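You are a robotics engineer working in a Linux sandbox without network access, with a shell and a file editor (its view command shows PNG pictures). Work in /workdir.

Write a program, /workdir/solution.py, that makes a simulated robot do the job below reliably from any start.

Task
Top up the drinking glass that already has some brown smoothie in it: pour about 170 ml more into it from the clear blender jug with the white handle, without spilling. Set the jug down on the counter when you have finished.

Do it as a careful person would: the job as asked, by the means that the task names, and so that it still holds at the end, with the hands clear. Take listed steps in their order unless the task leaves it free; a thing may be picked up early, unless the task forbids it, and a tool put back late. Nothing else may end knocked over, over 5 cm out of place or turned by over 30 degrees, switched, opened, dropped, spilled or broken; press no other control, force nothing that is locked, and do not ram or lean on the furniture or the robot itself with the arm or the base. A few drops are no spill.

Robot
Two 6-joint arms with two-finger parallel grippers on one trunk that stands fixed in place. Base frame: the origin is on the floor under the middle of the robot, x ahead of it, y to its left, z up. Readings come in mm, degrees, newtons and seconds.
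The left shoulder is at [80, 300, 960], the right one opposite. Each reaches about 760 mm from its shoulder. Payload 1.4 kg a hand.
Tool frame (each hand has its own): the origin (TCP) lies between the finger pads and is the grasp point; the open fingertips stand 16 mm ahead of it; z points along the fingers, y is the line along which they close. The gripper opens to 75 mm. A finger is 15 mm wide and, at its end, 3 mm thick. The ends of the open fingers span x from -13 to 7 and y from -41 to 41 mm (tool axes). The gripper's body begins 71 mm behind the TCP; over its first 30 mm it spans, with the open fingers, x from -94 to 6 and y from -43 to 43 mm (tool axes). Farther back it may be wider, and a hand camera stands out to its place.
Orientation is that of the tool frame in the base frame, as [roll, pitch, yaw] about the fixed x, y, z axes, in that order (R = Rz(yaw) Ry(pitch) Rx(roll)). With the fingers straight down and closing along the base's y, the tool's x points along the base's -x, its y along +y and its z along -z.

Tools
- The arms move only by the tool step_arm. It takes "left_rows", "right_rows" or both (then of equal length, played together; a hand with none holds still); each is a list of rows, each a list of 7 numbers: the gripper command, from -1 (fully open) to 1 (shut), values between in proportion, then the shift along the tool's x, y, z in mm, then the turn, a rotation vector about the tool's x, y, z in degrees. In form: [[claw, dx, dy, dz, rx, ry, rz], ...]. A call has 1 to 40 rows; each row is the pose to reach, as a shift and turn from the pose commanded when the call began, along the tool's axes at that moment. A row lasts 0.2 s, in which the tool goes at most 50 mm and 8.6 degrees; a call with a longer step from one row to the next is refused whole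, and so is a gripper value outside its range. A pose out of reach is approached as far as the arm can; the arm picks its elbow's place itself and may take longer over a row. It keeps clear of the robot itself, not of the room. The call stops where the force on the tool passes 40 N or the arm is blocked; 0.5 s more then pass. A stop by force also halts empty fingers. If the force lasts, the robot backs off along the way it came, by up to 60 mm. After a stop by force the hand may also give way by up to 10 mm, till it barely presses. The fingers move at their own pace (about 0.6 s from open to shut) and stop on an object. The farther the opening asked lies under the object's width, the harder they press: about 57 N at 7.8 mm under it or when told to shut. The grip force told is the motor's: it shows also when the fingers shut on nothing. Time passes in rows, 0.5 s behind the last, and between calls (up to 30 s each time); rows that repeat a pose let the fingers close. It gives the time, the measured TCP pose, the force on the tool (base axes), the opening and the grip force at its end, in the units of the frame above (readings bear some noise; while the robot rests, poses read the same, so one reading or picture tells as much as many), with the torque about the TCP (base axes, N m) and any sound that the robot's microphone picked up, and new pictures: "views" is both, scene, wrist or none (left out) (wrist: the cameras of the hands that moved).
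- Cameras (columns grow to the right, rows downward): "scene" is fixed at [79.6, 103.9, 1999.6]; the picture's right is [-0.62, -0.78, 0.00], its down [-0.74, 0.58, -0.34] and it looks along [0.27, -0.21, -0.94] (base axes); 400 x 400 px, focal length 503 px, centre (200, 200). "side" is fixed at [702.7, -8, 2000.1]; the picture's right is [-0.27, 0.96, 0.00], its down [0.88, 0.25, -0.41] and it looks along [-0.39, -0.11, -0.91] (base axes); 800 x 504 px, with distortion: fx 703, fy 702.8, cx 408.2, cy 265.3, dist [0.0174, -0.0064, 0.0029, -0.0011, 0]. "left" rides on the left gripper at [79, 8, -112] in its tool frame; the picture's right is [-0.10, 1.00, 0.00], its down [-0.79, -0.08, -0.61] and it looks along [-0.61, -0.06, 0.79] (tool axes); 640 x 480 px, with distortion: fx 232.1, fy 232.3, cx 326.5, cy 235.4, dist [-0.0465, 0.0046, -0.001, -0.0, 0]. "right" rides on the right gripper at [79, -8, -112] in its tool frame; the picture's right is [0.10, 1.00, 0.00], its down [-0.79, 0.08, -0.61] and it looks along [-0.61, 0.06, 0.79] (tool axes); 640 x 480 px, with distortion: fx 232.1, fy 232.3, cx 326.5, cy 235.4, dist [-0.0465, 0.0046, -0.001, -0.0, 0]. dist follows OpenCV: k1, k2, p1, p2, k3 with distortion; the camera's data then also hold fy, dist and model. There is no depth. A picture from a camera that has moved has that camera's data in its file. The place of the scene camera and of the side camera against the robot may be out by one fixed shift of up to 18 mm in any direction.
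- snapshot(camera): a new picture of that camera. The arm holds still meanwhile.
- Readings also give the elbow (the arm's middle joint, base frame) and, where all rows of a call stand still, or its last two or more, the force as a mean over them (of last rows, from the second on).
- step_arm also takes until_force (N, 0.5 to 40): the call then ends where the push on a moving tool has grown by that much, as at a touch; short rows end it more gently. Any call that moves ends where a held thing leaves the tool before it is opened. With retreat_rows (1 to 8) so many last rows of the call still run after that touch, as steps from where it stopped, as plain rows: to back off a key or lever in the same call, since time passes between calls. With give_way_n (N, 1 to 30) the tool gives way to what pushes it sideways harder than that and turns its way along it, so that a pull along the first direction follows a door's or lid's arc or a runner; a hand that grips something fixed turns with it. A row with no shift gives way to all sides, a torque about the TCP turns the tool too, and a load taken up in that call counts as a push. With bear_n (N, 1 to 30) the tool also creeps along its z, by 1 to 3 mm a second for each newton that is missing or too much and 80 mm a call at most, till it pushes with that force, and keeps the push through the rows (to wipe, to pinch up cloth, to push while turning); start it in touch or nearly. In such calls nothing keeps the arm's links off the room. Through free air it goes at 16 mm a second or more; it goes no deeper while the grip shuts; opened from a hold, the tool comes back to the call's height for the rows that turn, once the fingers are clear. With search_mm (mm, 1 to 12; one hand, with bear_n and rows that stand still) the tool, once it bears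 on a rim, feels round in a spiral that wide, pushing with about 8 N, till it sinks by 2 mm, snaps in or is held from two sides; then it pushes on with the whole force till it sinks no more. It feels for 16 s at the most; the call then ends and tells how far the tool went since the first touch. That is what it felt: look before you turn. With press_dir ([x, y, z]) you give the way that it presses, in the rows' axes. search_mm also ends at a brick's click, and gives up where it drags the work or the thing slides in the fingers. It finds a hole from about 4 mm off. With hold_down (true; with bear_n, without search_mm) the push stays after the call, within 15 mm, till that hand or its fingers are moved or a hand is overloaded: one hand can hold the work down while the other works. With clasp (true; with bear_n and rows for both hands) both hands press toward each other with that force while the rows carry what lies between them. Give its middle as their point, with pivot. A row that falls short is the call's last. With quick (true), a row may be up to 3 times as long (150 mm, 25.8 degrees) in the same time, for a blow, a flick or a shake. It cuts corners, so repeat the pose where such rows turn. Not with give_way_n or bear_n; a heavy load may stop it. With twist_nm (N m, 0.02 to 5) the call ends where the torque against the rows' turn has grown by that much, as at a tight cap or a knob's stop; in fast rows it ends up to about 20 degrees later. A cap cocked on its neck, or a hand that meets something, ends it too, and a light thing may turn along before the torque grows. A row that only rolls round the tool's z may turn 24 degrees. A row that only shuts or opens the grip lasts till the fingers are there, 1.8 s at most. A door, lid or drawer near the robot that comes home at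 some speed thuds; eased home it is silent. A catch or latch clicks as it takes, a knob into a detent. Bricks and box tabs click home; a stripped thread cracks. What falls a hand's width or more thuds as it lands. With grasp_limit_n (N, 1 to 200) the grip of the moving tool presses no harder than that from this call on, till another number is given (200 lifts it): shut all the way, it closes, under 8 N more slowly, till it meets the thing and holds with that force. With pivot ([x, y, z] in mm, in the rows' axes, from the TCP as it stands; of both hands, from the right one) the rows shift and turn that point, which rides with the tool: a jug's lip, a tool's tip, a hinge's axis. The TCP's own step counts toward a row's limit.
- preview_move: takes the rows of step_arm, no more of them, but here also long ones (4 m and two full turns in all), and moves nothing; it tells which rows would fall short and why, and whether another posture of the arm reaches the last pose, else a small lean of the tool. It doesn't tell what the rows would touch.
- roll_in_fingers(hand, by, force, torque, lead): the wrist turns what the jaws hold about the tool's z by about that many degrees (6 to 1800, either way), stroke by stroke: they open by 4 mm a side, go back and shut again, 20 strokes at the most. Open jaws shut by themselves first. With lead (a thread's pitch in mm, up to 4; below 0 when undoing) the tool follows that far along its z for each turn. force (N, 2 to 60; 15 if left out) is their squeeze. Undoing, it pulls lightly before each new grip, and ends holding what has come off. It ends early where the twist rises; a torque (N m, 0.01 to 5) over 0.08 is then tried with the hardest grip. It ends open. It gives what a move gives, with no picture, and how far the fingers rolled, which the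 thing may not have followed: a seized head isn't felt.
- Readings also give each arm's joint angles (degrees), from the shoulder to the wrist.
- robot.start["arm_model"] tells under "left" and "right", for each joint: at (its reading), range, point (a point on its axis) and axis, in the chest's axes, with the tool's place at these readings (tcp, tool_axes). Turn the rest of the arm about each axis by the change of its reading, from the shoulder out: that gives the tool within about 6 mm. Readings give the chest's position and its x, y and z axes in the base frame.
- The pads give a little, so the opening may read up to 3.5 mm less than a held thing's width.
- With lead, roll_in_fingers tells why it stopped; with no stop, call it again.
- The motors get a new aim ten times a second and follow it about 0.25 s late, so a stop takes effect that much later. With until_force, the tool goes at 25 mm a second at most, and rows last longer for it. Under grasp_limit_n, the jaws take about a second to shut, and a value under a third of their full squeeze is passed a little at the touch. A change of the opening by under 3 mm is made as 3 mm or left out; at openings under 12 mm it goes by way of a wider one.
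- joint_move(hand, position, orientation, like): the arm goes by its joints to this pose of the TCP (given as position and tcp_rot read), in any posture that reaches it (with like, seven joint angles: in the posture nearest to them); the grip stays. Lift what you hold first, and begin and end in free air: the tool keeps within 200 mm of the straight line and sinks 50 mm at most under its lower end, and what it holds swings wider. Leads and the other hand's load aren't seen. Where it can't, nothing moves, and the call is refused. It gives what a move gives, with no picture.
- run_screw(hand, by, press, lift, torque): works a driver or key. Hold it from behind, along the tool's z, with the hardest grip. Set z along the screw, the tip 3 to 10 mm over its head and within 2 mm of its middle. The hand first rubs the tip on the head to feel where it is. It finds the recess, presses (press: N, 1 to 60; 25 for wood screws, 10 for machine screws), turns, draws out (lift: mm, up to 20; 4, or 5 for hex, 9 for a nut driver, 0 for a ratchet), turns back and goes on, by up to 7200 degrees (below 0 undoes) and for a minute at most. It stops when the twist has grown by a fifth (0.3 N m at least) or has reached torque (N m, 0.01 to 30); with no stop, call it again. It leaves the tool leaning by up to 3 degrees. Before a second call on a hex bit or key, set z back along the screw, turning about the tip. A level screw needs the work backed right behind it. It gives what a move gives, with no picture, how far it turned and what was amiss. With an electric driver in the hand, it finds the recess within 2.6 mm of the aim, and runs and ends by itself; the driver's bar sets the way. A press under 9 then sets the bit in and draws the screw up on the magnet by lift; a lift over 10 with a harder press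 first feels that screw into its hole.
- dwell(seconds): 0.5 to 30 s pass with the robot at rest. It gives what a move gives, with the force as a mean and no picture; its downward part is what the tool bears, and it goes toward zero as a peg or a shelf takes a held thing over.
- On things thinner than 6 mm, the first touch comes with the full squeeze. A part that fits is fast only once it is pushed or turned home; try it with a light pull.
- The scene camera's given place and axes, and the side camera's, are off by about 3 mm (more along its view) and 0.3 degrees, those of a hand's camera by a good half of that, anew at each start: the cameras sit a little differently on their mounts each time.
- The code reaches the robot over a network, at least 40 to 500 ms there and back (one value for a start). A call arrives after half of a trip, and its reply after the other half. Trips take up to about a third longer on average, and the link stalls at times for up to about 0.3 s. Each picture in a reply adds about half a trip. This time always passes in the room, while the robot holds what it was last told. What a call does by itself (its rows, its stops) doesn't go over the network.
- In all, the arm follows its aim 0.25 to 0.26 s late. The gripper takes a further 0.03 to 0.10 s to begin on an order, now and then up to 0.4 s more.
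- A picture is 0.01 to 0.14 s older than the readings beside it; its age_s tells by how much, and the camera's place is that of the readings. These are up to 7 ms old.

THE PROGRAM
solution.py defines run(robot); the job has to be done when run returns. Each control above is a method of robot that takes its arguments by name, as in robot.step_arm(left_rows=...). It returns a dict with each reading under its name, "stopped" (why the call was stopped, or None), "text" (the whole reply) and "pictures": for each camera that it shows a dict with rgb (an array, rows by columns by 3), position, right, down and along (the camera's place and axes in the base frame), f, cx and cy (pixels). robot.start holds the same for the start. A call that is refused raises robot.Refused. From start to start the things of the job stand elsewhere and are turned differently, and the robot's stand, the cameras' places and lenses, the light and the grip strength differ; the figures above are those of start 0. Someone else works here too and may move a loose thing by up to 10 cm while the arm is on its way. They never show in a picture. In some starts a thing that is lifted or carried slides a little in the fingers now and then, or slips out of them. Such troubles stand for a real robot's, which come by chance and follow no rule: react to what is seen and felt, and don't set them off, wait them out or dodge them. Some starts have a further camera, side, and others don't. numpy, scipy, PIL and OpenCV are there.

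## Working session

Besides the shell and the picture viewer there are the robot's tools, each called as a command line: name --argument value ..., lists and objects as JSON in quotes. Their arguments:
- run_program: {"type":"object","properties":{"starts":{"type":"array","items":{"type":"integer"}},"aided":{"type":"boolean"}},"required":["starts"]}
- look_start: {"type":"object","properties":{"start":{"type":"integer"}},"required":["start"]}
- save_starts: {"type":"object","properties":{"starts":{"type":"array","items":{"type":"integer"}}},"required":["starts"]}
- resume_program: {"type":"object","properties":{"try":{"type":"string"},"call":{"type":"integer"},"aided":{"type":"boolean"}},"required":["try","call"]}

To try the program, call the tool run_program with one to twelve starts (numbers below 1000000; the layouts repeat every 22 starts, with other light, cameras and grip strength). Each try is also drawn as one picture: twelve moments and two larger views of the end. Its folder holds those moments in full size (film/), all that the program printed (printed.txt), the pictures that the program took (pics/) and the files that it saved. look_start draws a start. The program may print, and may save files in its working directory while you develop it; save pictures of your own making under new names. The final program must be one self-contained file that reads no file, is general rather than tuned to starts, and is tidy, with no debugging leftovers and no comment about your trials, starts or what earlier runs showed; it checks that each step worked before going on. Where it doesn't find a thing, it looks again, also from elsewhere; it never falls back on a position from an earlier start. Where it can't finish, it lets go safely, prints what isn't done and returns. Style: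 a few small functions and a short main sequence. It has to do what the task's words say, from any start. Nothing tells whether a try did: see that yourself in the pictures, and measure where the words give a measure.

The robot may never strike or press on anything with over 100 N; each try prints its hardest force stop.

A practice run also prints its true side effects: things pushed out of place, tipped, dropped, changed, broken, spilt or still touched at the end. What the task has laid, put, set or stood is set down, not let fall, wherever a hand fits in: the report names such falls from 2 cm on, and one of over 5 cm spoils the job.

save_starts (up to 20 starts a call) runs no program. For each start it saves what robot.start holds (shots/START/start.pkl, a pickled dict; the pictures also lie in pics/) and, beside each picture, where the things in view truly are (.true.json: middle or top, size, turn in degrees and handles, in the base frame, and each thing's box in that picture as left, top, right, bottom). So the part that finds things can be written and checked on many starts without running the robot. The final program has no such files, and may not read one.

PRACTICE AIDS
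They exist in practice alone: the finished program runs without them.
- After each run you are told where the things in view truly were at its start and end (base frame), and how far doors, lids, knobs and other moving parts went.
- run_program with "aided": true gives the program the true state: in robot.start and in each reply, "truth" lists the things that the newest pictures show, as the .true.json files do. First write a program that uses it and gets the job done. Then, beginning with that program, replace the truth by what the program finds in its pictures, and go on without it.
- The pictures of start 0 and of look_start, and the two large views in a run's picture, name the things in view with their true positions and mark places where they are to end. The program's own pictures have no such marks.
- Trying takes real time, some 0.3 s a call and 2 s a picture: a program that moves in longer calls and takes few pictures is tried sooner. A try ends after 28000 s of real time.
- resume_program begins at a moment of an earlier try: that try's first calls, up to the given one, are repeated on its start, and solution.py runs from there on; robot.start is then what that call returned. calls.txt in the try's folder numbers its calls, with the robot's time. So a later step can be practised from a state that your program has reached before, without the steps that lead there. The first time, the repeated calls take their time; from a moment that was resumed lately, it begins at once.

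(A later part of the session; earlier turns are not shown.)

```bash
cd /workdir; wc -l src/*.py; cat src/a_base.py src/b_cam.py src/c_arm.py src/d_plan.py
```

```text
  143 src/a_base.py
  106 src/b_cam.py
   76 src/c_arm.py
   79 src/d_plan.py
  184 src/e_see.py
  159 src/f_hold.py
  310 src/g_act.py
   41 src/h_main.py
 1098 total
from collections import namedtuple
from contextlib import suppress
from itertools import product, takewhile

import cv2
import numpy as np
from scipy.interpolate import CubicSpline
from scipy.optimize import least_squares
from scipy.spatial.transform import Rotation

EX, EY, EZ = np.eye(3)
FORWARD = np.array([[0, 0, 1.0], [0, 1, 0], [-1, 0, 0]])
SIDE = {"left": 1, "right": -1}
LOW = np.array([-148, -88, 16, -88, 2, -118.0])
HIGH = np.array([173, 118, 175, 88, 178, 118.0])
STIFFNESS = np.array([80, 80, 80, 10, 10, 10.0])
FRICTION = np.array([0.18, 0.55, 0.5, 0.3, 0.3, 0.2])
WRIST = np.array([166.3, 0, -44])
COUNTER = 940.0


class GiveUp(Exception):
    """The job cannot go on."""


class Retry(Exception):
    """A step did not work; look again and plan anew."""


def turn(axis, degrees):
    return cv2.Rodrigues(np.asarray(axis, float) * np.radians(degrees))[0]


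def rotvec(R):
    return Rotation.from_matrix(R).as_rotvec(degrees=True)


def norm(v):
    return np.linalg.norm(v, axis=-1)


def unit(v):
    return v / norm(v)[..., None]


def bearing(v):
    return np.degrees(np.arctan2(v[1], v[0]))


def heading(degrees):
    return np.array([np.cos(np.radians(degrees)), np.sin(np.radians(degrees)), 0])


def aim(yaw, pitch, roll=0):
    """Tool axes with the fingers pointing along yaw, dipped by pitch."""
    return turn(EZ, yaw) @ turn(EY, pitch) @ turn(EX, roll) @ FORWARD


def compose(a, b):
    """Pose b, given in the axes of pose a, in the axes that a is given in. A pose is (place, axes)."""
    return a[0] + a[1] @ b[0], a[1] @ b[1]


def undo(a):
    return -a[1].T @ a[0], a[1].T


def about(point, R):
    """The pose that turns things about a point."""
    return point - R @ point, R


def tilt_of(pose):
    return np.degrees(np.arccos(np.clip(pose[1][2, 2], -1, 1)))


def raised(pose, by):
    return pose[0] + by * EZ, pose[1]


def upright(x, y, yaw, lift=0.0):
    return np.array([x, y, COUNTER + lift]), turn(EZ, yaw)


def forward(side, q):
    """Tool place, tool axes, and shoulder, elbow and the two wrist points."""
    R = turn(EZ, -side * q[0])
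    points = [np.array([60, 300.0 * side, 960]) + 20 * R[:, 0]]
    for angle, link in ((q[1], [0, 0, 264]), (q[2] - 90, [245, 0, 60]), (q[3], [74, 0, 0])):
        R = R @ turn(EY, angle)
        points.append(points[-1] + R @ link)
    R = R @ turn(EZ, side * (q[4] - 90)) @ turn(EX, -side * q[5])
    return points[-1] + R @ WRIST, R @ FORWARD, np.array(points)


def inverse(side, p, R):
    """Joint angles for a tool pose; the elbow comes out straight where it is too far."""
    R = R @ FORWARD.T
    w = p - R @ WRIST - [60, 300.0 * side, 960]
    swing = np.arctan2(w[1], w[0])
    M = turn(EZ, -np.degrees(swing)) @ R
    pitch = np.arctan2(-M[2, 0], M[0, 0])
    r, z = np.hypot(w[0], w[1]) - 20 - 74 * np.cos(pitch), w[2] + 74 * np.sin(pitch)
    d, fore = np.hypot(r, z), np.hypot(245, 60)
    q2 = np.arctan2(r, z) - np.arccos(np.clip((264**2 + d**2 - fore**2) / (528 * d), -1, 1))
    q3 = np.arccos(np.clip((d**2 - 264**2 - fore**2) / (528 * fore), -1, 1)) + np.arctan2(60, 245)
    q5 = np.pi / 2 + side * np.arcsin(np.clip(M[1, 0], -1, 1))
    q6 = side * np.arctan2(M[1, 2], M[1, 1])
    return np.degrees([-side * swing, q2, q3, pitch - q2 - q3 + np.pi / 2, q5, q6])


def jacobian(side, q, point):
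    """Motion of a point on the tool (mm) and turn of the tool for one radian at each joint."""
    _, R, points = forward(side, q)
    base = turn(EZ, -side * q[0])
    up = base @ turn(EY, q[1] + q[2] + q[3] - 90) @ EZ
    axes = np.array([-side * EZ, base[:, 1], base[:, 1], base[:, 1], side * up, -side * R[:, 2]])
    origins = np.vstack([[60, 300.0 * side, 960], points, points[3]])
    return np.hstack([np.cross(axes, point - origins), axes]).T


def sag(side, q, centre):
    """Degrees that each joint gives for one newton of load at this point of the tool."""
    p, R, _ = forward(side, q)
    return -np.degrees(jacobian(side, q, p + R @ centre)[2] / 1000 / STIFFNESS)


def slack(q):
    """Degrees left to the nearest joint limit."""
    return min((q - LOW).min(), (HIGH - q).min())


def strides(a, b, step=40):
    """How many moves of about this length lead from pose a to pose b."""
    return int(max(norm(b[0] - a[0]), 3 * norm(rotvec(b[1] @ a[1].T))) / step) + 1


def between(a, b, count):
    """Poses along the straight way from pose a (left out) to pose b."""
    spin = rotvec(b[1] @ a[1].T)
    return [(a[0] + (b[0] - a[0]) * t, turn(spin, t) @ a[1]) for t in np.arange(1, count + 1) / count]


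def snap(robot, camera):
    return robot.snapshot(camera=camera)["pictures"][camera]


def project(pic, points):
    d = np.asarray(points) - pic["position"]
    z = np.maximum(d @ pic["along"], 0.2 * norm(d))
    x, y = d @ pic["right"] / z, d @ pic["down"] / z
    k1, k2, p1, p2, k3 = pic.get("dist", np.zeros(5))
    r = x * x + y * y
    x, y = x * k + 2 * p1 * x * y + p2 * (r + 2 * x * x), y * k + p1 * (r + 2 * y * y) + 2 * p2 * x * y
    return np.stack([pic["cx"] + pic["f"] * x, pic["cy"] + pic.get("fy", pic["f"]) * y], -1)


def sample(image, uv):
    flat = uv.astype(np.float32).reshape(-1, uv.shape[-2], 2)
    out = cv2.remap(image, flat, None, cv2.INTER_LINEAR, borderMode=cv2.BORDER_REPLICATE)
    return out.reshape(uv.shape[:-1] + image.shape[2:])


def in_view(pic, uv):
    """Pixels that lie in the picture and, for a hand's camera, beside the gripper."""
    u, v = uv[..., 0], uv[..., 1]
    height, width = pic["rgb"].shape[:2]
    ok = (u > 2) & (u < width - 3) & (v > 2) & (v < height - 3)
    return ok & (sample(pic["gripper"], uv) == 0) if "gripper" in pic else ok


def gripper_mask(pic, p, R, gap):
    mask = np.zeros(pic["rgb"].shape[:2], np.uint8)
    mask[296:, 140:510] = 255
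    finger = np.array([(8, -1, 17), (-13, -1, 17), (8, 4, 17), (8, -1, -71), (8, 24, -62), (-60, -1, -40)])
    for sign in (1, -1):
        corners = p + (finger + [0, gap / 2, 0]) * [1, sign, 1] @ R.T
        cv2.fillConvexPoly(mask, cv2.convexHull(project(pic, corners).astype(np.int32)), 255)
    return cv2.dilate(mask, np.ones((7, 7), np.uint8))


def displaced(pic, error):
    R = turn(error[3:], 1)
    eye, (p, tool) = pic["position"] + error[:3], pic["tool"]
    axes = {k: R @ pic[k] for k in ("right", "down", "along")}
    return dict(pic, position=eye, tool=(eye + R @ (p - pic["position"]), R @ tool), **axes)


def blur(image, sigma):
    return cv2.GaussianBlur(image, (0, 0), sigma)


CELL = 1.5
MAP_CORNER = np.array([300.0, -600.0])
MAP = np.dstack([*np.mgrid[300:1050:CELL, -600:600:CELL], np.full((500, 800), COUNTER)])


def speckles(pic):
    """The counter's pattern as seen from above, and where the picture shows it well."""
    uv, reach = project(pic, MAP), norm(MAP - pic["position"])
    ok = in_view(pic, uv) & (reach**2 < 7 * pic["f"] * (pic["position"][2] - COUNTER))
    flat = sample(np.log(cv2.cvtColor(pic["rgb"], cv2.COLOR_RGB2GRAY) + np.float32(10)), uv)
    flat = blur(flat, 1.3 if "gripper" in pic else 0.7) - blur(flat, 4)
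    return flat / np.sqrt(blur(flat * flat, 6) + 1e-4) * ok, ok


def match_speckles(reference, pic, search, half=14):
    """Places on the counter as the picture has them, and as the reference has them."""
    flat, ok = speckles(pic)
    ok = cv2.erode((ok & reference[1]).astype(np.uint8), np.ones((2 * half - 3,) * 2, np.uint8))
    pairs = []
    for i, j in (np.argwhere(ok[half:-half:half, half:-half:half]) + 1) * half:
        i0, j0 = max(0, i - half - search), max(0, j - half - search)
        area = reference[0][i0:i + half + search + 1, j0:j + half + search + 1]
        c = cv2.matchTemplate(area, flat[i - half:i + half + 1, j - half:j + half + 1], cv2.TM_CCOEFF_NORMED)
        a, b = np.unravel_index(c.argmax(), c.shape)
        if c[a, b] > 0.4 and 0 < a < c.shape[0] - 1 and 0 < b < c.shape[1] - 1:
            pairs.append((i, j, i0 + half + a + peak(*c[a - 1:a + 2, b]), j0 + half + b + peak(*c[a, b - 1:b + 2])))
    pairs = np.reshape(pairs, (-1, 2, 2)) * CELL + MAP_CORNER
    return pairs[:, 0], pairs[:, 1]


def peak(left, middle, right):
    return 0.5 * (left - right) / (left - 2 * middle + right - 1e-9)


def register(reference, pic, error):
    """How far a hand's camera truly lies from its reading, by the counter's pattern; None if unseen."""
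    for search in (40, 10, 4):
        guess = displaced(pic, error)
        seen, true = match_speckles(reference, guess, search)
        if len(seen) < 12:
            return None
        _, good = cv2.findHomography(seen, true, cv2.RANSAC, 4 if search > 20 else 2.5, maxIters=4000)
        if good is None:
            return None
        good = good.ravel() > 0
        rays = (np.c_[seen, np.full(len(seen), COUNTER)] - guess["position"])[good] @ turn(error[3:], 1)

        def misfit(e, start=error):
            r, eye = rays @ turn(e[3:], 1).T, pic["position"] + e[:3]
            hits = (eye + r * (COUNTER - eye[2]) / r[:, 2:])[:, :2]
            return np.r_[(hits - true[good]).ravel(), (e - start) / [15, 15, 15, 5, 5, 5]]

        error = least_squares(misfit, error, loss="soft_l1").x
    return error if good.sum() >= 30 and norm(error[:3]) < 50 and norm(error[3:]) < 15 else None


class Arm:
    """One arm. Poses are true ones, in the scene camera's frame; joint angles are readings."""

    SPREAD = np.array([0.6, 0.5, 0.6, 2, 1.5, 2.5, 2, 2, 2, 12, 9, 4])

    def __init__(self, robot, name, reference):
        self.robot, self.name, self.side, self.reference, self.other = robot, name, SIDE[name], reference, None
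        self.read(robot.start)
        self.goal, self.weight, self.centre, self.trim = self.q.copy(), 0.0, np.zeros(3), np.zeros(6)
        self.model, self.records = np.zeros(12), []
        self.place(robot.start["pictures"][name])

    def read(self, reply):
        self.q = np.delete(reply[self.name + "_joint angles"], 2)
        self.gap, self.force, self.time = reply[self.name + "_finger_gap"], reply[self.name + "_grasp_force"], reply["t"]

    def pose(self, q=None):
        """The model holds the errors of the six joints, of the tool's place and of the shoulder's."""
        p, R, _ = forward(self.side, (self.q if q is None else q) + self.model[:6])
        return p + R @ self.model[6:9] + self.model[9:], R

    def joints(self, p, R):
        return inverse(self.side, p - R @ self.model[6:9] - self.model[9:], R) - self.model[:6]

    def go(self, goal, weight=None):
        """Go to these joint angles, aiming past them by what the load and the joints' friction take away."""
        self.goal, self.weight = goal, self.weight if weight is None else weight
        drag = FRICTION * (1 + self.weight / 18) * np.clip((goal - self.q) / 0.3, -1, 1)
        command = np.clip(goal + drag - self.weight * sag(self.side, goal, self.centre) + self.trim, LOW + 1, HIGH - 1)
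        p, R, _ = forward(self.side, command)
        angles = Rotation.from_matrix(R).as_euler("xyz", degrees=True)
        try:
            reply = self.robot.joint_move(hand=self.name, position=p.tolist(), orientation=angles.tolist(),
                                          like=np.insert(command, 2, 0).tolist())
            self.read(reply)
        except self.robot.Refused as refusal:
            reply = {"stopped": str(refusal)}
        if reply["stopped"]:
            self.goal = self.q.copy()
            raise Retry(f"the {self.name} arm did not get there: {reply['stopped']}")

    def line(self, p, R, step=40):
        here = self.pose(self.goal)
        for pose in between(here, (p, R), strides(here, (p, R), step)):
            self.go(self.joints(*pose))

    def settle(self):
        self.trim = self.trim + 0.3 * (self.goal - self.q)
        self.go(self.goal)

    def grip(self, claw):
        self.read(self.robot.step_arm(**{self.name + "_rows": [[claw, 0, 0, 0, 0, 0, 0]] * 5}))

    def look(self, anew=True):
        return self.place(snap(self.robot, self.name), anew)

    def place(self, pic, anew=True):
        """The picture with its camera where it truly is: by the model, or anew by the counter's pattern."""
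        p, R, _ = forward(self.side, self.q)
        pic = dict(pic, tool=(p, R), gripper=gripper_mask(pic, p, R, self.gap))
        J = jacobian(self.side, self.q, pic["position"])
        effect = np.block([[np.radians(J[:3]), R, np.eye(3)], [J[3:], np.zeros((3, 6))]])
        for nod in (0, 3, -3, 6, -6) if anew else ():
            error = register(self.reference, pic, effect @ self.model + np.r_[0, 0, 0, nod * pic["right"]])
            if error is not None:
                self.learn(effect, error)
                return dict(displaced(pic, error), placed=True)
        return dict(displaced(pic, effect @ self.model), placed=False)

    def learn(self, effect, error):
        def misfit(model):
            return np.r_[np.ravel([(e @ model - seen) / np.repeat([1.5, 0.3], 3) for e, seen in self.records]),
                         model / self.SPREAD]

        self.records.append((effect, error))
        self.model = least_squares(misfit, self.model, loss="soft_l1").x
HAND_BALLS = np.array([[-3, 32, 4, 14], [-3, -32, 4, 14], [-22, 28, -32, 28], [-22, -28, -32, 28],
                       [-18, 22, -85, 32], [-18, -22, -85, 32], [-70, 22, -85, 32], [-70, -22, -85, 32],
                       [-44, 0, -125, 42], [-44, 0, -170, 58], [85, 0, -118, 22], [40, 0, -118, 14]], float)
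JUG_BALLS = np.array([[0, 0, 40, 62], [0, 0, 110, 64], [0, 0, 195, 80], [-90, 0, 200, 38], [-85, 0, 125, 38]], float)
GLASS_TOP, GLASS_RADIUS = COUNTER + 114, 42.0
JUG_HEIGHT = 245.0


def placed(pose, body):
    return np.c_[pose[0] + body[:, :3] @ pose[1].T, body[:, 3]]


def balls(arm, q):
    """The arm as balls: x, y, z, radius."""
    _, elbow, wrist, _ = forward(arm.side, q)[2]
    return np.vstack([placed(arm.pose(q), HAND_BALLS), np.c_[np.linspace(elbow, wrist, 5), [50, 42, 42, 42, 50]]])


def glass_post(glass):
    """The glass as an upright post: x, y, radius, top."""
    return [(*glass[:2], GLASS_RADIUS + 2, GLASS_TOP)]


def all_posts(things):
    place, spout, top = things.jug[:2], heading(things.jug[2])[:2], COUNTER + JUG_HEIGHT
    return [(*(place + 5 * spout), 71, top), (*(place - 95 * spout), 35, top)] + glass_post(things.glass)


def post_room(body, posts):
    x, y, z, r = body.T
    return min(((np.hypot(np.maximum(np.hypot(x - px, y - py) - size, 0), np.maximum(z - top, 0)) - r).min()
                for px, py, size, top in posts), default=np.inf)


def ball_room(body, other):
    return (norm(body[:, None, :3] - other[:, :3]) - body[:, 3:] - other[:, 3]).min()


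def clearance(body, posts, other):
    """Least room between these balls and low things on the counter, upright things, and other balls."""
    x, _, z, r = body.T
    low = (np.hypot(np.maximum(320 - x, 0), np.maximum(z - COUNTER - 45, 0)) - r).min()
    return min(low, post_room(body, posts), ball_room(body, other) - 10)


def route(arm, target, posts, other):
    """Corners of a free way through joint space."""
    start = arm.goal
    need = min(25, *(clearance(balls(arm, q), posts, other) - 3 for q in (start, target)))

    def free(a, b):
        steps = np.linspace(a, b, int(abs(b - a).max() / 3) + 2)[1:]
        return all(clearance(balls(arm, q), posts, other) > need for q in steps)

    if free(start, target):
        return [target]
    random = np.random.default_rng(0)
    for attempt in range(600):
        shares = (0.5,) if attempt < 150 else (0.15, 0.85)
        away = np.array([0, -20, -15, 0, 0, 0]) + random.normal(0, [10, 15, 15, 15, 15, 5]) * min(2, 0.5 + attempt / 60)
        corners = [np.clip(start + (target - start) * s + away, LOW + 5, HIGH - 5) for s in shares] + [target]
        if all(free(a, b) for a, b in zip([start] + corners, corners)):
            return corners
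    raise GiveUp(f"no free way for the {arm.name} arm")


def travel(arm, target, posts, load=()):
    """Move an empty hand round the things, the other arm and what that holds."""
    if abs(target - arm.goal).max() > 0.1:
        arm.trim = np.zeros(6)
        for corner in route(arm, target, posts, np.vstack([balls(arm.other, arm.other.q), *load])):
            for q in np.linspace(arm.goal, corner, int(abs(corner - arm.goal).max() / 35) + 2)[1:]:
                arm.go(q)


def rest_pose(arm, view=0):
    """Drawn back from the counter, looking over it in one of several ways."""
    x, y, z, yaw, pitch = ((250, 285, 1150, -10, 36), (275, 250, 1230, -10, 48), (260, 380, 1190, -22, 42))[view % 3]
    return inverse(arm.side, np.array([x, y * arm.side, z]), aim(yaw * arm.side, pitch))
```

```bash
cd /workdir; cat src/e_see.py src/f_hold.py
```

```text
HANDLE_KNOTS = np.array([(-67, 230), (-82, 232), (-96.5, 228), (-107, 216), (-113.4, 200), (-115.2, 180), (-113, 160.5),
                         (-108.2, 141), (-101.7, 123), (-92, 107), (-79, 95), (-60, 85)])
HANDLE_CURVE = CubicSpline(np.arange(12), np.insert(HANDLE_KNOTS, 1, 0, axis=1))
HANDLE, HANDLE_WAY = HANDLE_CURVE(np.arange(0.5, 10.6, 0.5)), unit(HANDLE_CURVE(np.arange(0.5, 10.6, 0.5), 1))
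JUG_SHAPE = (45.3, 49.3, 0.064)
GLASS_SHAPE = (7.3, 30.0, 0.09)
Things = namedtuple("Things", "jug level glass depth")


def radius(shape, z):
    """Inner radius of a vessel; shape is its floor's height, the radius there and the wall's slope."""
    return shape[1] + shape[2] * (z - shape[0])


def volume(shape, level):
    """Millilitres in an upright vessel."""
    a, b = shape[1], radius(shape, level)
    return np.pi * (level - shape[0]) * (a * a + a * b + b * b) / 3000


def wall(shape, angles, z):
    r = radius(shape, z)
    return np.stack(np.broadcast_arrays(r * np.cos(angles), r * np.sin(angles), z), -1)


def arc(shape, angles, height):
    """Points along a vessel's wall at height(angle), and their way there."""
    here, ahead = (wall(shape, a, height(a)) for a in (angles, angles + 0.01))
    return np.c_[here, unit(ahead - here)]


def column_outline(eye, up, level, shape=JUG_SHAPE):
    """Outline of the smoothie in a vessel's own axes: sides, floor, and the surface's near and far edge."""
    def surface(angles):
        lean = up[0] * np.cos(angles) + up[1] * np.sin(angles)
        return np.maximum((level - lean * radius(shape, 0)) / (up[2] + shape[2] * lean), shape[0])

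    facing, fan = np.arctan2(eye[1], eye[0]), np.linspace(-0.8, 0.8, 9)
    half = np.arccos(min(radius(shape, level) / np.hypot(*eye[:2]), 0.7))
    angles = facing + np.repeat([half, -half], 6)
    z = shape[0] + (surface(angles) - shape[0]) * np.tile(np.linspace(0.08, 0.92, 6), 2)
    sides = wall(shape, angles, z)
    return np.vstack([np.c_[sides, wall(shape, angles, z + 1) - sides],
                      arc(shape, facing + fan * half, lambda _: shape[0]),
                      arc(shape, facing + fan * half, surface),
                      arc(shape, facing + np.pi + fan * (np.pi - half), surface)])


def handle_outline(eye, *_):
    out = unit(np.cross(HANDLE_WAY, HANDLE - eye))
    out = out * np.hypot(7 * norm(out[:, ::2]), 10 * out[:, 1])[:, None]
    return np.vstack([np.c_[HANDLE + out, HANDLE_WAY], np.c_[HANDLE - out, HANDLE_WAY]])


def jug_outline(eye, up, level):
    return np.vstack([handle_outline(eye), column_outline(eye, up, level)])


def glass_outline(eye, up, level):
    angles = np.arange(14) * np.pi / 7 + np.arctan2(eye[1], eye[0])
    rim = arc((0, GLASS_RADIUS, 0), angles, lambda _: GLASS_TOP - COUNTER)
    return np.vstack([column_outline(eye, up, level, GLASS_SHAPE), rim])


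def colours(pic):
    """Brightness and redness, on a log scale."""
    if "colours" not in pic:
        image = blur(np.log(pic["rgb"] + np.float32(8)), 0.7)
        pic["colours"] = np.dstack([image.mean(2), 1.5 * (image[..., 0] - image[..., 2])])
    return pic["colours"]


def draw(pic, outline, pose, level):
    """Pixels of an outline, and its way there."""
    p, R = pose
    lines = outline((pic["position"] - p) @ R, R[2], level)
    uv = project(pic, p + lines[:, :3] @ R.T)
    return uv, project(pic, p + (lines[:, :3] + lines[:, 3:]) @ R.T) - uv


def edges(pic, uv, way, reach):
    """Edge strength across an outline, at steps of half a pixel out to reach pixels; and the way across."""
    across, steps = unit(way)[:, ::-1] * [1, -1], np.arange(-2 * reach - 2, 2 * reach + 3) / 2
    along = np.linspace(-4.5, 4.5, 7)[:, None, None] * way[:, None, None]
    spots = uv[:, None, None] + along + steps[:, None] * across[:, None, None]
    band = sample(colours(pic), spots).mean(1)
    strength = np.tanh(norm(band[:, 4:] - band[:, :-4]) / 0.15)
    seen = in_view(pic, spots[:, 3, 2:-2])
    usual = (strength * seen).sum(1, keepdims=True) / (seen.sum(1, keepdims=True) + 1e-6)
    return (strength - usual) * seen, across


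def fit(pics, outline, pose, level, spread, pivot=np.zeros(3), reach=40):
    """Lay an outline on the pictures' edges. Spread: likely change of place, turn about pivot, and level."""
    def state(x):
        p, R = about(pivot, turn(x[3:6], 1))
        return compose(pose, (p + x[:3], R)), level + x[6]

    random, x, spread = np.random.default_rng(0), np.zeros(7), np.array(spread) + 1e-4
    for scale in (1, 0.4, 0.15):
        tables, slopes = [], []
        for pic in pics:
            uv, way = draw(pic, outline, *state(x))
            table, across = edges(pic, uv, way, reach)
            moved = np.array([draw(pic, outline, *state(x + d))[0] for d in 0.1 * np.eye(7)])
            tables.append(table)
            slopes.append(20 * ((moved - uv) * across).sum(2))
        table, slope = np.vstack(tables), np.hstack(slopes)
        step, cover = np.zeros(7), np.diag(spread * scale) ** 2
        for soft in (6 * scale, 4 * scale, 3 * scale, 2 * scale, 1 * scale, 0.1):
            tries = random.multivariate_normal(step, cover, 800)
            spots = np.dstack(np.broadcast_arrays(tries @ slope + 2 * reach, np.arange(len(table))))
            scores = sample(cv2.GaussianBlur(table, (25, 1), soft), spots).sum(1)
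            best = tries[np.argsort((((x + tries) / spread) ** 2).sum(1) / 4 - scores)[:30]]
            step, cover = best.mean(0), 1.5 * np.cov(best.T) + 0.03 * cover
        x = x + step
    return (*state(x), scores.max() / max(20, table.any(1).sum()))


def brownness(pic):
    """How much darker and redder than the counter each pixel is, from 0 to 1."""
    near = MAP[100:330:5, 150:650:5]
    uv = project(pic, near)
    good = in_view(pic, uv) & (norm(near - pic["position"]) < 3.2 * (pic["position"][2] - COUNTER))
    light, red = np.moveaxis(colours(pic) - np.median(sample(blur(colours(pic), 2), uv)[good], 0), -1, 0)
    return np.clip(red / 0.3, 0, 1) * np.clip((-light - 0.1) / 0.4, 0, 1)


def column_map(pics, shape, level):
    """For places on the counter, how well a brown column there fits all the pictures."""
    places, total, count = MAP[50:350:4, 100:700:4], 0, 0.3
    r, middle = radius(shape, level), places + EZ * (shape[0] + level) / 2
    for pic in pics:
        brown = blur(brownness(pic), 1)
        view = unit(middle - pic["position"])
        right = unit(np.cross(view, EZ))
        up = np.cross(right, view)
        up = up * ((level - shape[0]) / 2 * up[..., 2:] + r * abs(view[..., 2:]))

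        def mean(spots):
            return np.mean([sample(brown, project(pic, middle + a * r * right + b * up)) for a, b in spots], 0)

        inside = mean([(a, b) for a in (-0.75, -0.3, 0.3, 0.75) for b in (-0.5, 0, 0.5)])
        outside = mean([(1.35, 0), (-1.35, 0), (1.3, -0.6), (-1.3, -0.6), (0.5, -1.5), (-0.5, -1.5)])
        seen = in_view(pic, project(pic, middle))
        total, count = total + seen * np.log(0.15 + inside * (1 - outside) ** 2), count + seen
    return places, np.exp((total + 0.3 * np.log(0.15)) / count) * (count > 2)


def handle_scores(pics, p):
    """For each way that the spout may point, how well the handle's outline meets edges."""
    yaws, scores = np.arange(0, 360, 3), np.zeros(120)
    for i, yaw in enumerate(yaws):
        for pic in pics:
            table = edges(pic, *draw(pic, handle_outline, (p, turn(EZ, yaw)), 0), 8)[0]
            scores[i] += table[:, 14:19].max(1).mean()
    return yaws, scores


def find_column(pics, outline, shape, levels, taken=()):
    """The best of the places where a brown column of about one of these heights may stand: pose, level, score."""
    fits = []
    for level in levels:
        places, scores = column_map(pics, shape, level)
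        for place in taken:
            scores[norm(places - place) < 100] = 0
        for _ in range(7):
            place = places[np.unravel_index(scores.argmax(), scores.shape)]
            scores[norm(places - place) < 40] = 0
            fits.append(fit(pics, outline, (place, np.eye(3)), level, [15, 15, 0, 0, 0, 0, 14]))
    return max(fits, key=lambda found: found[2] - max(0, abs(found[1] - np.mean(levels)) - 35) / 50)


def find_glass(pics, jug):
    return find_column(pics, glass_outline, GLASS_SHAPE, (45, 80), [jug[0]])


def find_things(pics):
    """The jug and the glass, or None where the pictures do not show both well."""
    jug, level, _ = find_column(pics, column_outline, JUG_SHAPE, (72, 92))
    yaws, scores = handle_scores(pics, jug[0])
    jug, level, good = fit(pics, jug_outline, (jug[0], turn(EZ, yaws[scores.argmax()])), level, [5, 5, 0, 0, 0, 4, 4])
    glass, depth, fair = find_glass(pics, jug)
    return Things(np.r_[jug[0][:2], bearing(jug[1][:, 0])], level, glass[0], depth) if min(good, fair) > 0.3 else None
GRIP_POINT, GRIP_LEAN = np.array([-115.0, 0, 177]), 4
LIP = np.array([75, 0, 245.0])
HOLD = np.array([0, 0, -5.0])
LIFT, APPROACH = 20.0, 78.0
SAFELY_ON_COUNTER = 520.0
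GRIPS = {(10, 0): 0, (20, 0): 0.15, (3, 0): 0.2, (30, 0): 0.3, (10, 25): 0.1, (3, 25): 0.3, (10, 50): 0.2, (25, 50): 0.3,
         (10, -10): 0.5, (25, -10): 0.6, (15, 85): 0.3}
Step = namedtuple("Step", "cost arm grip yaw lookout place", defaults=[None] * 5)


def grip_pose(side, pitch, skew):
    """The tool in the jug's axes, from one side, with one finger through the handle's loop."""
    R = turn(EY, GRIP_LEAN) @ aim(-(90 - skew) * side, pitch)
    return GRIP_POINT - R @ HOLD, R


def drawn_back(pose, by):
    return pose[0] - by * pose[1][:, 2], pose[1]


def mass_centre(jug, grip):
    """The middle of the load in the tool's axes; it runs toward the lip as the jug tilts."""
    return (np.array([0.2, 0, 0.3]) * tilt_of(jug) + 95 * EZ - grip[0]) @ grip[1]


def pour_pose(glass, yaw, tilt):
    """The jug with its lip over the glass, or beside it while it is still nearly upright."""
    R, (c, s, _) = turn(EZ, yaw) @ turn(EY, tilt), heading(tilt)
    lip = glass + EZ * max(GLASS_TOP - COUNTER + 32 + max(0, 64 - tilt), LIFT + 245 * c - 17 * s)
    return lip - heading(yaw) * (7 + 1.3 * max(0, 52 - tilt)) - R @ LIP, R


def margin(arm, grip, jugs, glass):
    """Room left to the joint limits (degrees) and to the glass (mm) while the arm holds the jug in these poses."""
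    least = 40
    for jug in jugs:
        q = arm.joints(*compose(jug, grip))
        if min(least, slack(q)) <= 0:
            return 0
        strained = q - 10.5 * sag(arm.side, q, mass_centre(jug, grip))
        least = min(least, slack(q), slack(strained), post_room(balls(arm, q), glass_post(glass)) - 5)
    return least


def reach_margin(arm, grip, jug, glass):
    """The same for taking the standing jug, or letting go of it."""
    least = 40
    for back in (0, APPROACH / 2, APPROACH):
        q = arm.joints(*drawn_back(compose(upright(*jug), grip), back))
        if min(least, slack(q) - 3) <= 0:
            return 0
        least = min(least, slack(q) - 3, post_room(balls(arm, q), glass_post(glass)) - 3)
    return least


def penalty(room):
    return 3 / room if room > 1 else np.inf


def lookouts(arm, glass):
    """Places round the glass that this hand's camera can take: cost, joint angles, eye, way of looking, balls."""
    for around, distance, askew in product(range(80, 300, 10), (250, 300, 360, 430), (0, 12, -12, 24, -24)):
        eye, yaw = glass + distance * heading(around) + 130 * EZ, around + 180 + askew
        R = aim(yaw, np.degrees(np.arctan2(130, distance - 35)) - 2 + abs(askew) / 12)
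        q = arm.joints(eye - R @ [79, 8 * arm.side, -112], R)
        if slack(q) > 3:
            yield distance / 600 + abs(askew) / 200 + 1 / slack(q), q, eye, heading(yaw), balls(arm, q)


def best_lookout(arm, grip, yaw, glass, places):
    """Cost and joint angles of the place that best shows the glass and the tilted jug, clear of the pouring arm."""
    jugs = [pour_pose(glass, yaw, tilt) for tilt in (0, 30, 60, 80)]
    bodies = [np.vstack([balls(arm, arm.joints(*compose(jug, grip))), placed(jug, JUG_BALLS)]) for jug in jugs]
    best = (np.inf, None)
    for cost, q, eye, ahead, body in places:
        cost += (unit(glass - eye) @ heading(yaw)) ** 2
        ray = np.c_[np.linspace(eye, glass + 60 * EZ, 10), np.linspace(5, 35, 10)][:-2]
        if cost < best[0] and unit(jugs[2][0] - eye) @ ahead > 0.75 and ball_room(ray, np.vstack(bodies[2:])) > 0:
            best = min(best, (cost + penalty(ball_room(body, np.vstack(bodies)) - 20), q), key=lambda b: b[0])
    return best


def pour_steps(arm, grip, glass, places):
    """Ways that the spout may point while this hand pours, the jug being on the robot's side of the glass."""
    steps = []
    for yaw in range(-60, 101, 10):
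        cost = penalty(margin(arm, grip, [pour_pose(glass, yaw, tilt) for tilt in (80, 55, 30, 0)], glass) - 4)
        if cost < np.inf:
            view, lookout = best_lookout(arm, grip, yaw, glass, places)
            steps.append(Step(cost + view + max(0, abs(yaw) - 80) / 100, arm, grip, yaw, lookout))
    return sorted(steps, key=lambda step: step.cost)


def way_round(glass, a, b, count):
    """Poses from pose a (left out) to pose b, on a curve that passes the glass on the robot's side."""
    ends = [(np.hypot(*(p - glass)[:2]), bearing(p - glass) % 360, p[2] - glass[2]) for p, _ in (a, b)]
    curve = np.linspace(*ends, count + 1)[1:]
    return [(glass + r * heading(angle) + z * EZ, R) for (r, angle, z), (_, R) in zip(curve, between(a, b, count))]


def carry_cost(step, jug, glass):
    """Cost of carrying the jug from its place to where the pour begins."""
    swing = abs(bearing(jug - glass) % 360 - (step.yaw + 180))
    way = [upright(*jug, LIFT + 10)] + way_round(glass, upright(*jug, LIFT), pour_pose(glass, step.yaw, 0), 8)
    if swing > 135 or min(post_room(placed(pose, JUG_BALLS), glass_post(glass)) for pose in way) < 18:
        return np.inf
    return penalty(margin(step.arm, step.grip, way, glass)) + (swing / 110) ** 2


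def best_plan(holds, things, place):
    """The first step of the cheapest plan in which the jug may be slid to this place and turned there."""
    jugs = [np.r_[place, things.jug[2] + yaw] for yaw in range(0, 360, 6)] + [things.jug]
    best, slides, glass = [Step(np.inf)] * len(jugs), [], things.glass
    for hold, pours in holds:
        *ring, now = [reach_margin(hold.arm, hold.grip, jug, glass) for jug in jugs]
        safe = np.r_[np.minimum(ring, (np.minimum(np.roll(ring, 1), np.roll(ring, -1)) + ring) / 2), now]
        for i in np.flatnonzero(safe > 1):
            cost = hold.cost + penalty(safe[i])
            for step in pours:
                if cost + step.cost < best[i].cost:
                    step = step._replace(cost=cost + step.cost + carry_cost(step, jugs[i], glass))
                    best[i] = min(best[i], step, key=lambda s: s.cost)
            for way in (1, -1):
                for k in takewhile(lambda k: ring[k] > 0, (i + way * np.arange(30)) % len(ring)):
                    slides.append((i, k, hold._replace(cost=cost + penalty(ring[k]), yaw=jugs[k][2], place=place)))
    for i, k, step in slides * 3:
        if step.cost + best[k].cost < best[i].cost:
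            best[i] = step._replace(cost=step.cost + best[k].cost)
    return best[-1]


def next_step(arms, things):
    """A hand and a grip to pour with, or to slide the jug with, so that a better grip can follow."""
    holds, here, glass = [], things.jug[:2], things.glass
    for arm in arms:
        places = list(lookouts(arm.other, glass))
        for side, ((pitch, skew), extra) in product((1, -1), GRIPS.items()):
            grip = grip_pose(side, pitch, skew)
            pours = pour_steps(arm, grip, glass, places) if skew == 0 and pitch < 30 else []
            holds.append((Step(1 + extra, arm, grip), pours))
    nearer = np.clip(here[0] - SAFELY_ON_COUNTER, 0, 60)
    places = [here - [nearer, 0], here - [nearer, 0] + [0, 50 * np.sign(glass[1] - here[1])]]
    plans = [best_plan(holds, things, p) for p in [here] + [p for p in places if norm(p - glass[:2]) > 200]]
    step = min(plans, key=lambda plan: plan.cost + 0.2 * (plan is not plans[0]))
    if step.arm is None:
        raise GiveUp("no hand can take the jug's handle and pour from here")
    return step


def inspect_pose(step, things):
    """On the way to the handle, looking down at the jug and the counter."""
    arm, posts = step.arm, all_posts(things)
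    handle, R = compose(upright(*things.jug), step.grip)
    near = handle - 110 * heading(bearing(R[:, 2])) + 30 * EZ
    for p in np.linspace(near, arm.pose(rest_pose(arm))[0], 15):
        q = arm.joints(p, aim(bearing(handle - p), 38))
        if slack(q) > 5 and post_room(balls(arm, q), posts) > 25:
            return q
    return rest_pose(arm)
```

```bash
cd /workdir; cat src/g_act.py src/h_main.py
```

```text
AMOUNT = 170.0
GAUGE_BIAS = 1.5
OPEN, AJAR, SHUT = -1, -0.25, 1
INSIDE = np.random.default_rng(0).uniform([-62, -62, JUG_SHAPE[0]], [62, 62, JUG_HEIGHT], (40000, 3))
SPECK = np.ptp(INSIDE, axis=0).prod() / len(INSIDE) / 1000
INSIDE = INSIDE[norm(INSIDE[:, :2]) < radius(JUG_SHAPE, INSIDE[:, 2])]


def surface_height(millilitres, up):
    """How far this much smoothie reaches along the vertical, given in the jug's axes."""
    return np.sort(INSIDE @ up)[int(millilitres / SPECK)]


def brim_tilt(millilitres):
    """The tilt at which this much smoothie comes up to the spout."""
    for tilt in np.arange(30, 88, 0.5):
        up = turn(EY, tilt)[2]
        if surface_height(max(millilitres, 0), up) > (LIP - 10 * EX) @ up:
            break
    return tilt


def views(arms):
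    """Pictures of those hand cameras whose place could be found, and of the scene camera."""
    pics = [arm.look() for arm in arms]
    return [pic for pic in pics if pic["placed"]] + [snap(arms[0].robot, "scene")]


def survey(arms, known):
    """Draw both hands back and find the things; look from elsewhere till they show."""
    for view in range(6):
        for arm in arms:
            with suppress(Retry):
                travel(arm, rest_pose(arm, view), all_posts(known) if known else [])
        things = find_things(views(arms))
        if things:
            return things
    raise GiveUp("the jug and the glass are not both seen standing on the counter")


def require_glass(pics, things, jug):
    """Where the glass does not show in its place, see that it does not show elsewhere."""
    if fit(pics, glass_outline, (things.glass, np.eye(3)), things.depth, [4, 4, 0, 0, 0, 0, 2])[2] < 0.22:
        glass, _, score = find_glass(pics, jug)
        if score > 0.33 and norm(glass[0] - things.glass) > 15:
            raise Retry("the glass has been moved")


def inspect(step, things):
    """Go near the handle and see that nothing has been moved meanwhile."""
    travel(step.arm, inspect_pose(step, things), all_posts(things))
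    pics = views((step.arm, step.arm.other))
    jug, _, score = fit(pics, jug_outline, upright(*things.jug), things.level, [6, 6, 0, 0, 0, 4, 2])
    if score < 0.25 or norm(jug[0][:2] - things.jug[:2]) > 15:
        raise Retry("the jug is no longer where it was")
    require_glass(pics, things, jug)
    return things._replace(jug=np.r_[jug[0][:2], bearing(jug[1][:, 0])])


def reach_handle(step, things):
    """Bring the open fingers round the handle, sighting it on the way."""
    arm, jug = step.arm, upright(*things.jug)
    arm.grip(AJAR)
    travel(arm, arm.joints(*drawn_back(compose(jug, step.grip), APPROACH)), all_posts(things))
    for back in (APPROACH, 48):
        arm.line(*drawn_back(compose(jug, step.grip), back))
        arm.settle()
        jug, _, score = fit([arm.look(False)], jug_outline, jug, things.level, [6, 6, 1, 1, 1, 3, 1], GRIP_POINT)
        if score < 0.3:
            raise Retry("the handle is not before the hand")
    arm.line(*compose(jug, step.grip), step=20)
    arm.settle()


def lip_of(jug):
    return jug[0] + jug[1] @ LIP


class Load:
    """The jug in one hand; grip is the tool in the jug's axes, as last seen."""

    def __init__(self, step, things):
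        self.arm, self.grip, self.planned = step.arm, step.grip, step.grip
        self.home = self.target = upright(*things.jug)
        self.content, self.trouble, self.pics, self.score = volume(JUG_SHAPE, things.level), None, [], 1

    def pose(self):
        return compose(self.arm.pose(), undo(self.grip))

    def held(self):
        return self.arm.gap > 8

    def squeeze(self):
        """Shut fingers that do not press."""
        for _ in range(3):
            if self.arm.force < 25:
                self.arm.grip(SHUT)

    def joints(self, jug, weight):
        """Joint angles for this pose; at the joints' limits the jug's turn gives way first, its place last."""
        def misfit(q):
            p, R = compose(self.arm.pose(q), undo(self.grip))
            return np.r_[p - jug[0], rotvec(R @ jug[1].T) * [3, 3, 0.5]]

        q = self.arm.joints(*compose(jug, self.grip))
        give = weight * sag(self.arm.side, q, self.arm.centre)
        low, high = LOW + 2 + np.maximum(give, 0), HIGH - 2 + np.minimum(give, 0)
        return least_squares(misfit, np.clip(q, low + 0.1, high - 0.1), bounds=(low, high)).x

    def move(self, jug, share=1.0, gain=0.5):
        """Bring the jug to this pose, bearing this share of its weight; gain trims away the error that is left."""
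        arm, self.target, weight = self.arm, jug, share * (5 + 0.0103 * self.content)
        arm.centre = mass_centre(jug, self.grip)
        try:
            arm.go(self.joints(jug, weight), weight)
        except Retry as trouble:
            self.trouble = trouble
        arm.trim = arm.trim + gain * np.clip(arm.goal - arm.q, -1.5, 1.5)
        self.squeeze()

    def sight(self, pic):
        """The jug's pose by the other hand's picture and the scene camera's; None where they do not show it."""
        self.pics, best = [pic, snap(self.arm.robot, "scene")], (0.18, None)
        sunk = compose(about(GRIP_POINT, turn(EY, -14)), self.planned)
        for grip, swing, doubt in ((self.grip, 3, 0), (self.planned, 7, 0.05), (sunk, 8, 0.07)):
            guess = compose(self.arm.pose(), undo(grip))
            level = surface_height(self.content, guess[1][2])
            jug, _, score = fit(self.pics, jug_outline, guess, level, [4, 4, 6, swing, swing, swing, 3], GRIP_POINT)
            best = max(best, (score - doubt, jug), key=lambda seen: seen[0])
            if best[0] > max(0.24, 0.85 * self.score):
                break
        self.score = best[0]
        return best[1]

    def check(self, pic=None):
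        """See how the jug sits in the fingers."""
        jug = self.sight(pic or self.arm.other.look(False))
        if jug:
            self.grip = compose(undo(jug), self.arm.pose())
        return jug

    def require_firm(self):
        shift, swing = self.grip[0] - self.planned[0], rotvec(self.grip[1] @ self.planned[1].T)
        if self.trouble or not 8 < self.arm.gap < 21 or norm(shift) > 35 or norm(swing) > 21:
            raise self.trouble or Retry("the handle does not sit firmly in the fingers")


def slide_jug(load, place, yaw):
    """Draw the jug to this place and turn it there, with its foot on the counter."""
    start = load.pose()
    spot = np.r_[start[0][:2] + place - load.home[0][:2], start[0][2]]
    corners = [start, (spot, start[1]), (spot, turn(EZ, yaw)), (spot, turn(EZ, yaw))]
    for a, b in zip(corners, corners[1:]):
        for pose in between(a, b, strides(a, b, 30)):
            load.move(pose, 0.3, 0.3)
            load.require_firm()
    load.arm.trim = np.zeros(6)
    load.move(load.pose(), 0, 0)


def pick_up(load):
    start = load.pose()
    for share, lift in ((0.3, 0), (0.6, 2), (0.88, 4), (1, LIFT)):
        load.move(raised(start, lift), share, 0)
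        load.require_firm()
    for _ in range(2):
        load.check()
        load.require_firm()
        load.move(raised(load.home, LIFT))


def carry(load, glass, jug):
    """Carry the jug low round the glass to this pose, stopping for a look at it after each stride."""
    for pose in way_round(glass, load.target, jug, strides(load.target, jug)):
        load.move(pose)
        load.check()
        yield


class Watch:
    """The free hand's camera at its lookout. Keeps the glass's place and level as this camera has them."""

    def __init__(self, load, lookout, things):
        self.arm, self.glass, self.depth = load.arm.other, things.glass, things.depth
        travel(self.arm, lookout, glass_post(self.glass), [placed(load.pose(), JUG_BALLS)])
        self.arm.settle()
        self.look(True)

    def look(self, anew):
        """Millilitres in the glass. Anew, the camera's place and the glass's are found afresh."""
        if anew:
            self.view = self.arm.look()
        else:
            self.view = dict(self.view, rgb=snap(self.arm.robot, self.arm.name)["rgb"])
            del self.view["colours"]
        spread = [6, 6, 3, 0, 0, 0, 2] if anew else [1, 1, 1, 0, 0, 0, 6]
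        glass, self.depth, score = fit([self.view], glass_outline, (self.glass, np.eye(3)), self.depth, spread)
        if score < 0.2:
            raise Retry("the glass is not to be seen where it was")
        self.glass = glass[0] if anew else self.glass
        return volume(GLASS_SHAPE, self.depth - GAUGE_BIAS)


def take_aim(load, watch, yaw):
    """Tilt the jug till the smoothie is nearly at the spout, with the lip over the glass."""
    last = brim_tilt(load.content) - 6
    for i, tilt in enumerate([*np.linspace(0, last, 7), *[last] * 6]):
        load.move(pour_pose(watch.glass, yaw, tilt))
        watch.look(True)
        jug = load.check(watch.view)
        load.require_firm()
        if not jug:
            break
        if i > 6 and norm(lip_of(jug) - lip_of(pour_pose(watch.glass, yaw, tilt))) < 9:
            return
    raise Retry("the lip is not seen to come to rest over the glass")


def hold_lip(load, watch):
    """Keep the lip over the glass should the jug slide a little in the fingers."""
    guess, jug = load.pose(), load.sight(watch.view)
    if not jug or norm(lip_of(jug) - lip_of(load.target)) > 25:
        raise Retry("the jug has shifted over the glass")
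    load.grip = (load.grip[0] - 0.3 * (lip_of(jug) - lip_of(guess)) @ guess[1], load.grip[1])
    load.require_firm()


def pour(load, watch, yaw, goal):
    """Tilt on, keeping a gentle stream, till the glass is about to hold the goal; then stop the stream."""
    tilt, amount, rate = tilt_of(load.target), watch.look(False), 0
    total, limit = load.content + amount, brim_tilt(load.content + amount - goal) + 6
    while amount + 0.9 * rate < goal - 3:
        hold_lip(load, watch)
        tilt += np.clip(0.07 * (np.clip((goal - amount) / 5, 7, 18) - rate), -3, 1.2)
        if tilt > limit:
            raise Retry("the level in the glass does not rise as it should")
        then, had = load.arm.time, amount
        load.move(pour_pose(watch.glass, yaw, tilt), gain=0.3)
        amount = watch.look(False)
        rate, load.content = (amount - had) / (load.arm.time - then), total - amount
    for _ in range(2):
        load.move(pour_pose(watch.glass, yaw, tilt - 5))


def fill_glass(load, step, things, goal):
    """Pour under the other hand's eye till the glass holds the goal, and right the jug again."""
    glass = things.glass
    try:
        watch = Watch(load, step.lookout, things)
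        glass = watch.glass
        take_aim(load, watch, step.yaw)
        for _ in range(3):
            if watch.look(False) > goal - 8:
                return
            pour(load, watch, step.yaw, goal)
    finally:
        tilt = tilt_of(load.target)
        for tilt in np.linspace(tilt, 0, int(tilt / 11) + 2)[1:]:
            load.move(pour_pose(glass, step.yaw, tilt))
            load.check()
        travel(step.arm.other, rest_pose(step.arm.other), glass_post(glass), [placed(load.pose(), JUG_BALLS)])


def put_down(load, glass):
    """Take the jug to its home, lower it onto the counter and hand its weight over."""
    if not load.check():
        load.grip = load.planned
    for _ in carry(load, glass, raised(load.home, LIFT)):
        if not load.held():
            return
    for lift in (10, 4):
        load.move(raised(load.home, lift), 1, 0)
    trim = load.arm.trim
    for share in (0.8, 0.55, 0.3, 0):
        load.arm.trim = share * trim
        load.move(load.home, share, 0)


def serve(load, step, things, goal):
    """Lift the jug, pour from it, and set it down again whatever happens."""
    try:
        pick_up(load)
        for _ in carry(load, things.glass, pour_pose(things.glass, step.yaw, 0)):
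            load.require_firm()
            require_glass(load.pics, things, load.pose())
        fill_glass(load, step, things, goal)
    finally:
        if load.held():
            put_down(load, things.glass)


def let_go(arm):
    arm.weight, arm.trim = 0.0, np.zeros(6)
    arm.grip(AJAR)
    arm.line(*drawn_back(arm.pose(), APPROACH))


def use_jug(step, things, goal):
    """Take the handle, pour or slide the jug round for a better grip, and let go."""
    reach_handle(step, things)
    load = Load(step, things)
    try:
        load.squeeze()
        load.require_firm()
        if step.lookout is None:
            slide_jug(load, step.place, step.yaw)
        else:
            serve(load, step, things, goal)
    finally:
        let_go(step.arm)
def wake(robot):
    """Both arms, with hands that stand low drawn up clear of the counter."""
    reference = speckles(robot.start["pictures"]["scene"])
    arms = left, right = Arm(robot, "left", reference), Arm(robot, "right", reference)
    left.other, right.other = right, left
    for arm in arms:
        if arm.q[2] > 105:
            with suppress(Retry):
                arm.line(arm.pose()[0] + [-30, 0, 130], arm.pose()[1])
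    return arms


def take_step(arms, things, goal):
    """Plan and do one step. Returns the things as they should stand now, and whether the pour went through."""
    step = next_step(arms, things)
    try:
        things = inspect(step, things)
        use_jug(step, things, goal)
    except Retry as trouble:
        print("Trying again:", trouble)
        return things, False
    if step.lookout is None:
        return things._replace(jug=np.r_[step.place, step.yaw]), False
    return things, True


def run(robot):
    arms, added = wake(robot), 0
    try:
        things = survey(arms, None)
        before = volume(GLASS_SHAPE, things.depth)
        for _ in range(14):
            things, poured = take_step(arms, things, before + AMOUNT)
            things = survey(arms, things)
            added = volume(GLASS_SHAPE, things.depth) - before
            if added > AMOUNT - (30 if poured else 15):
                print(f"Done: about {added:.0f} ml poured into the glass, and the jug stands on the counter.")
                return
        raise GiveUp("the steps keep failing")
    except GiveUp as trouble:
        print(f"Not done: {trouble}. About {added:.0f} of the {AMOUNT:.0f} ml were last seen added to the glass.")
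```

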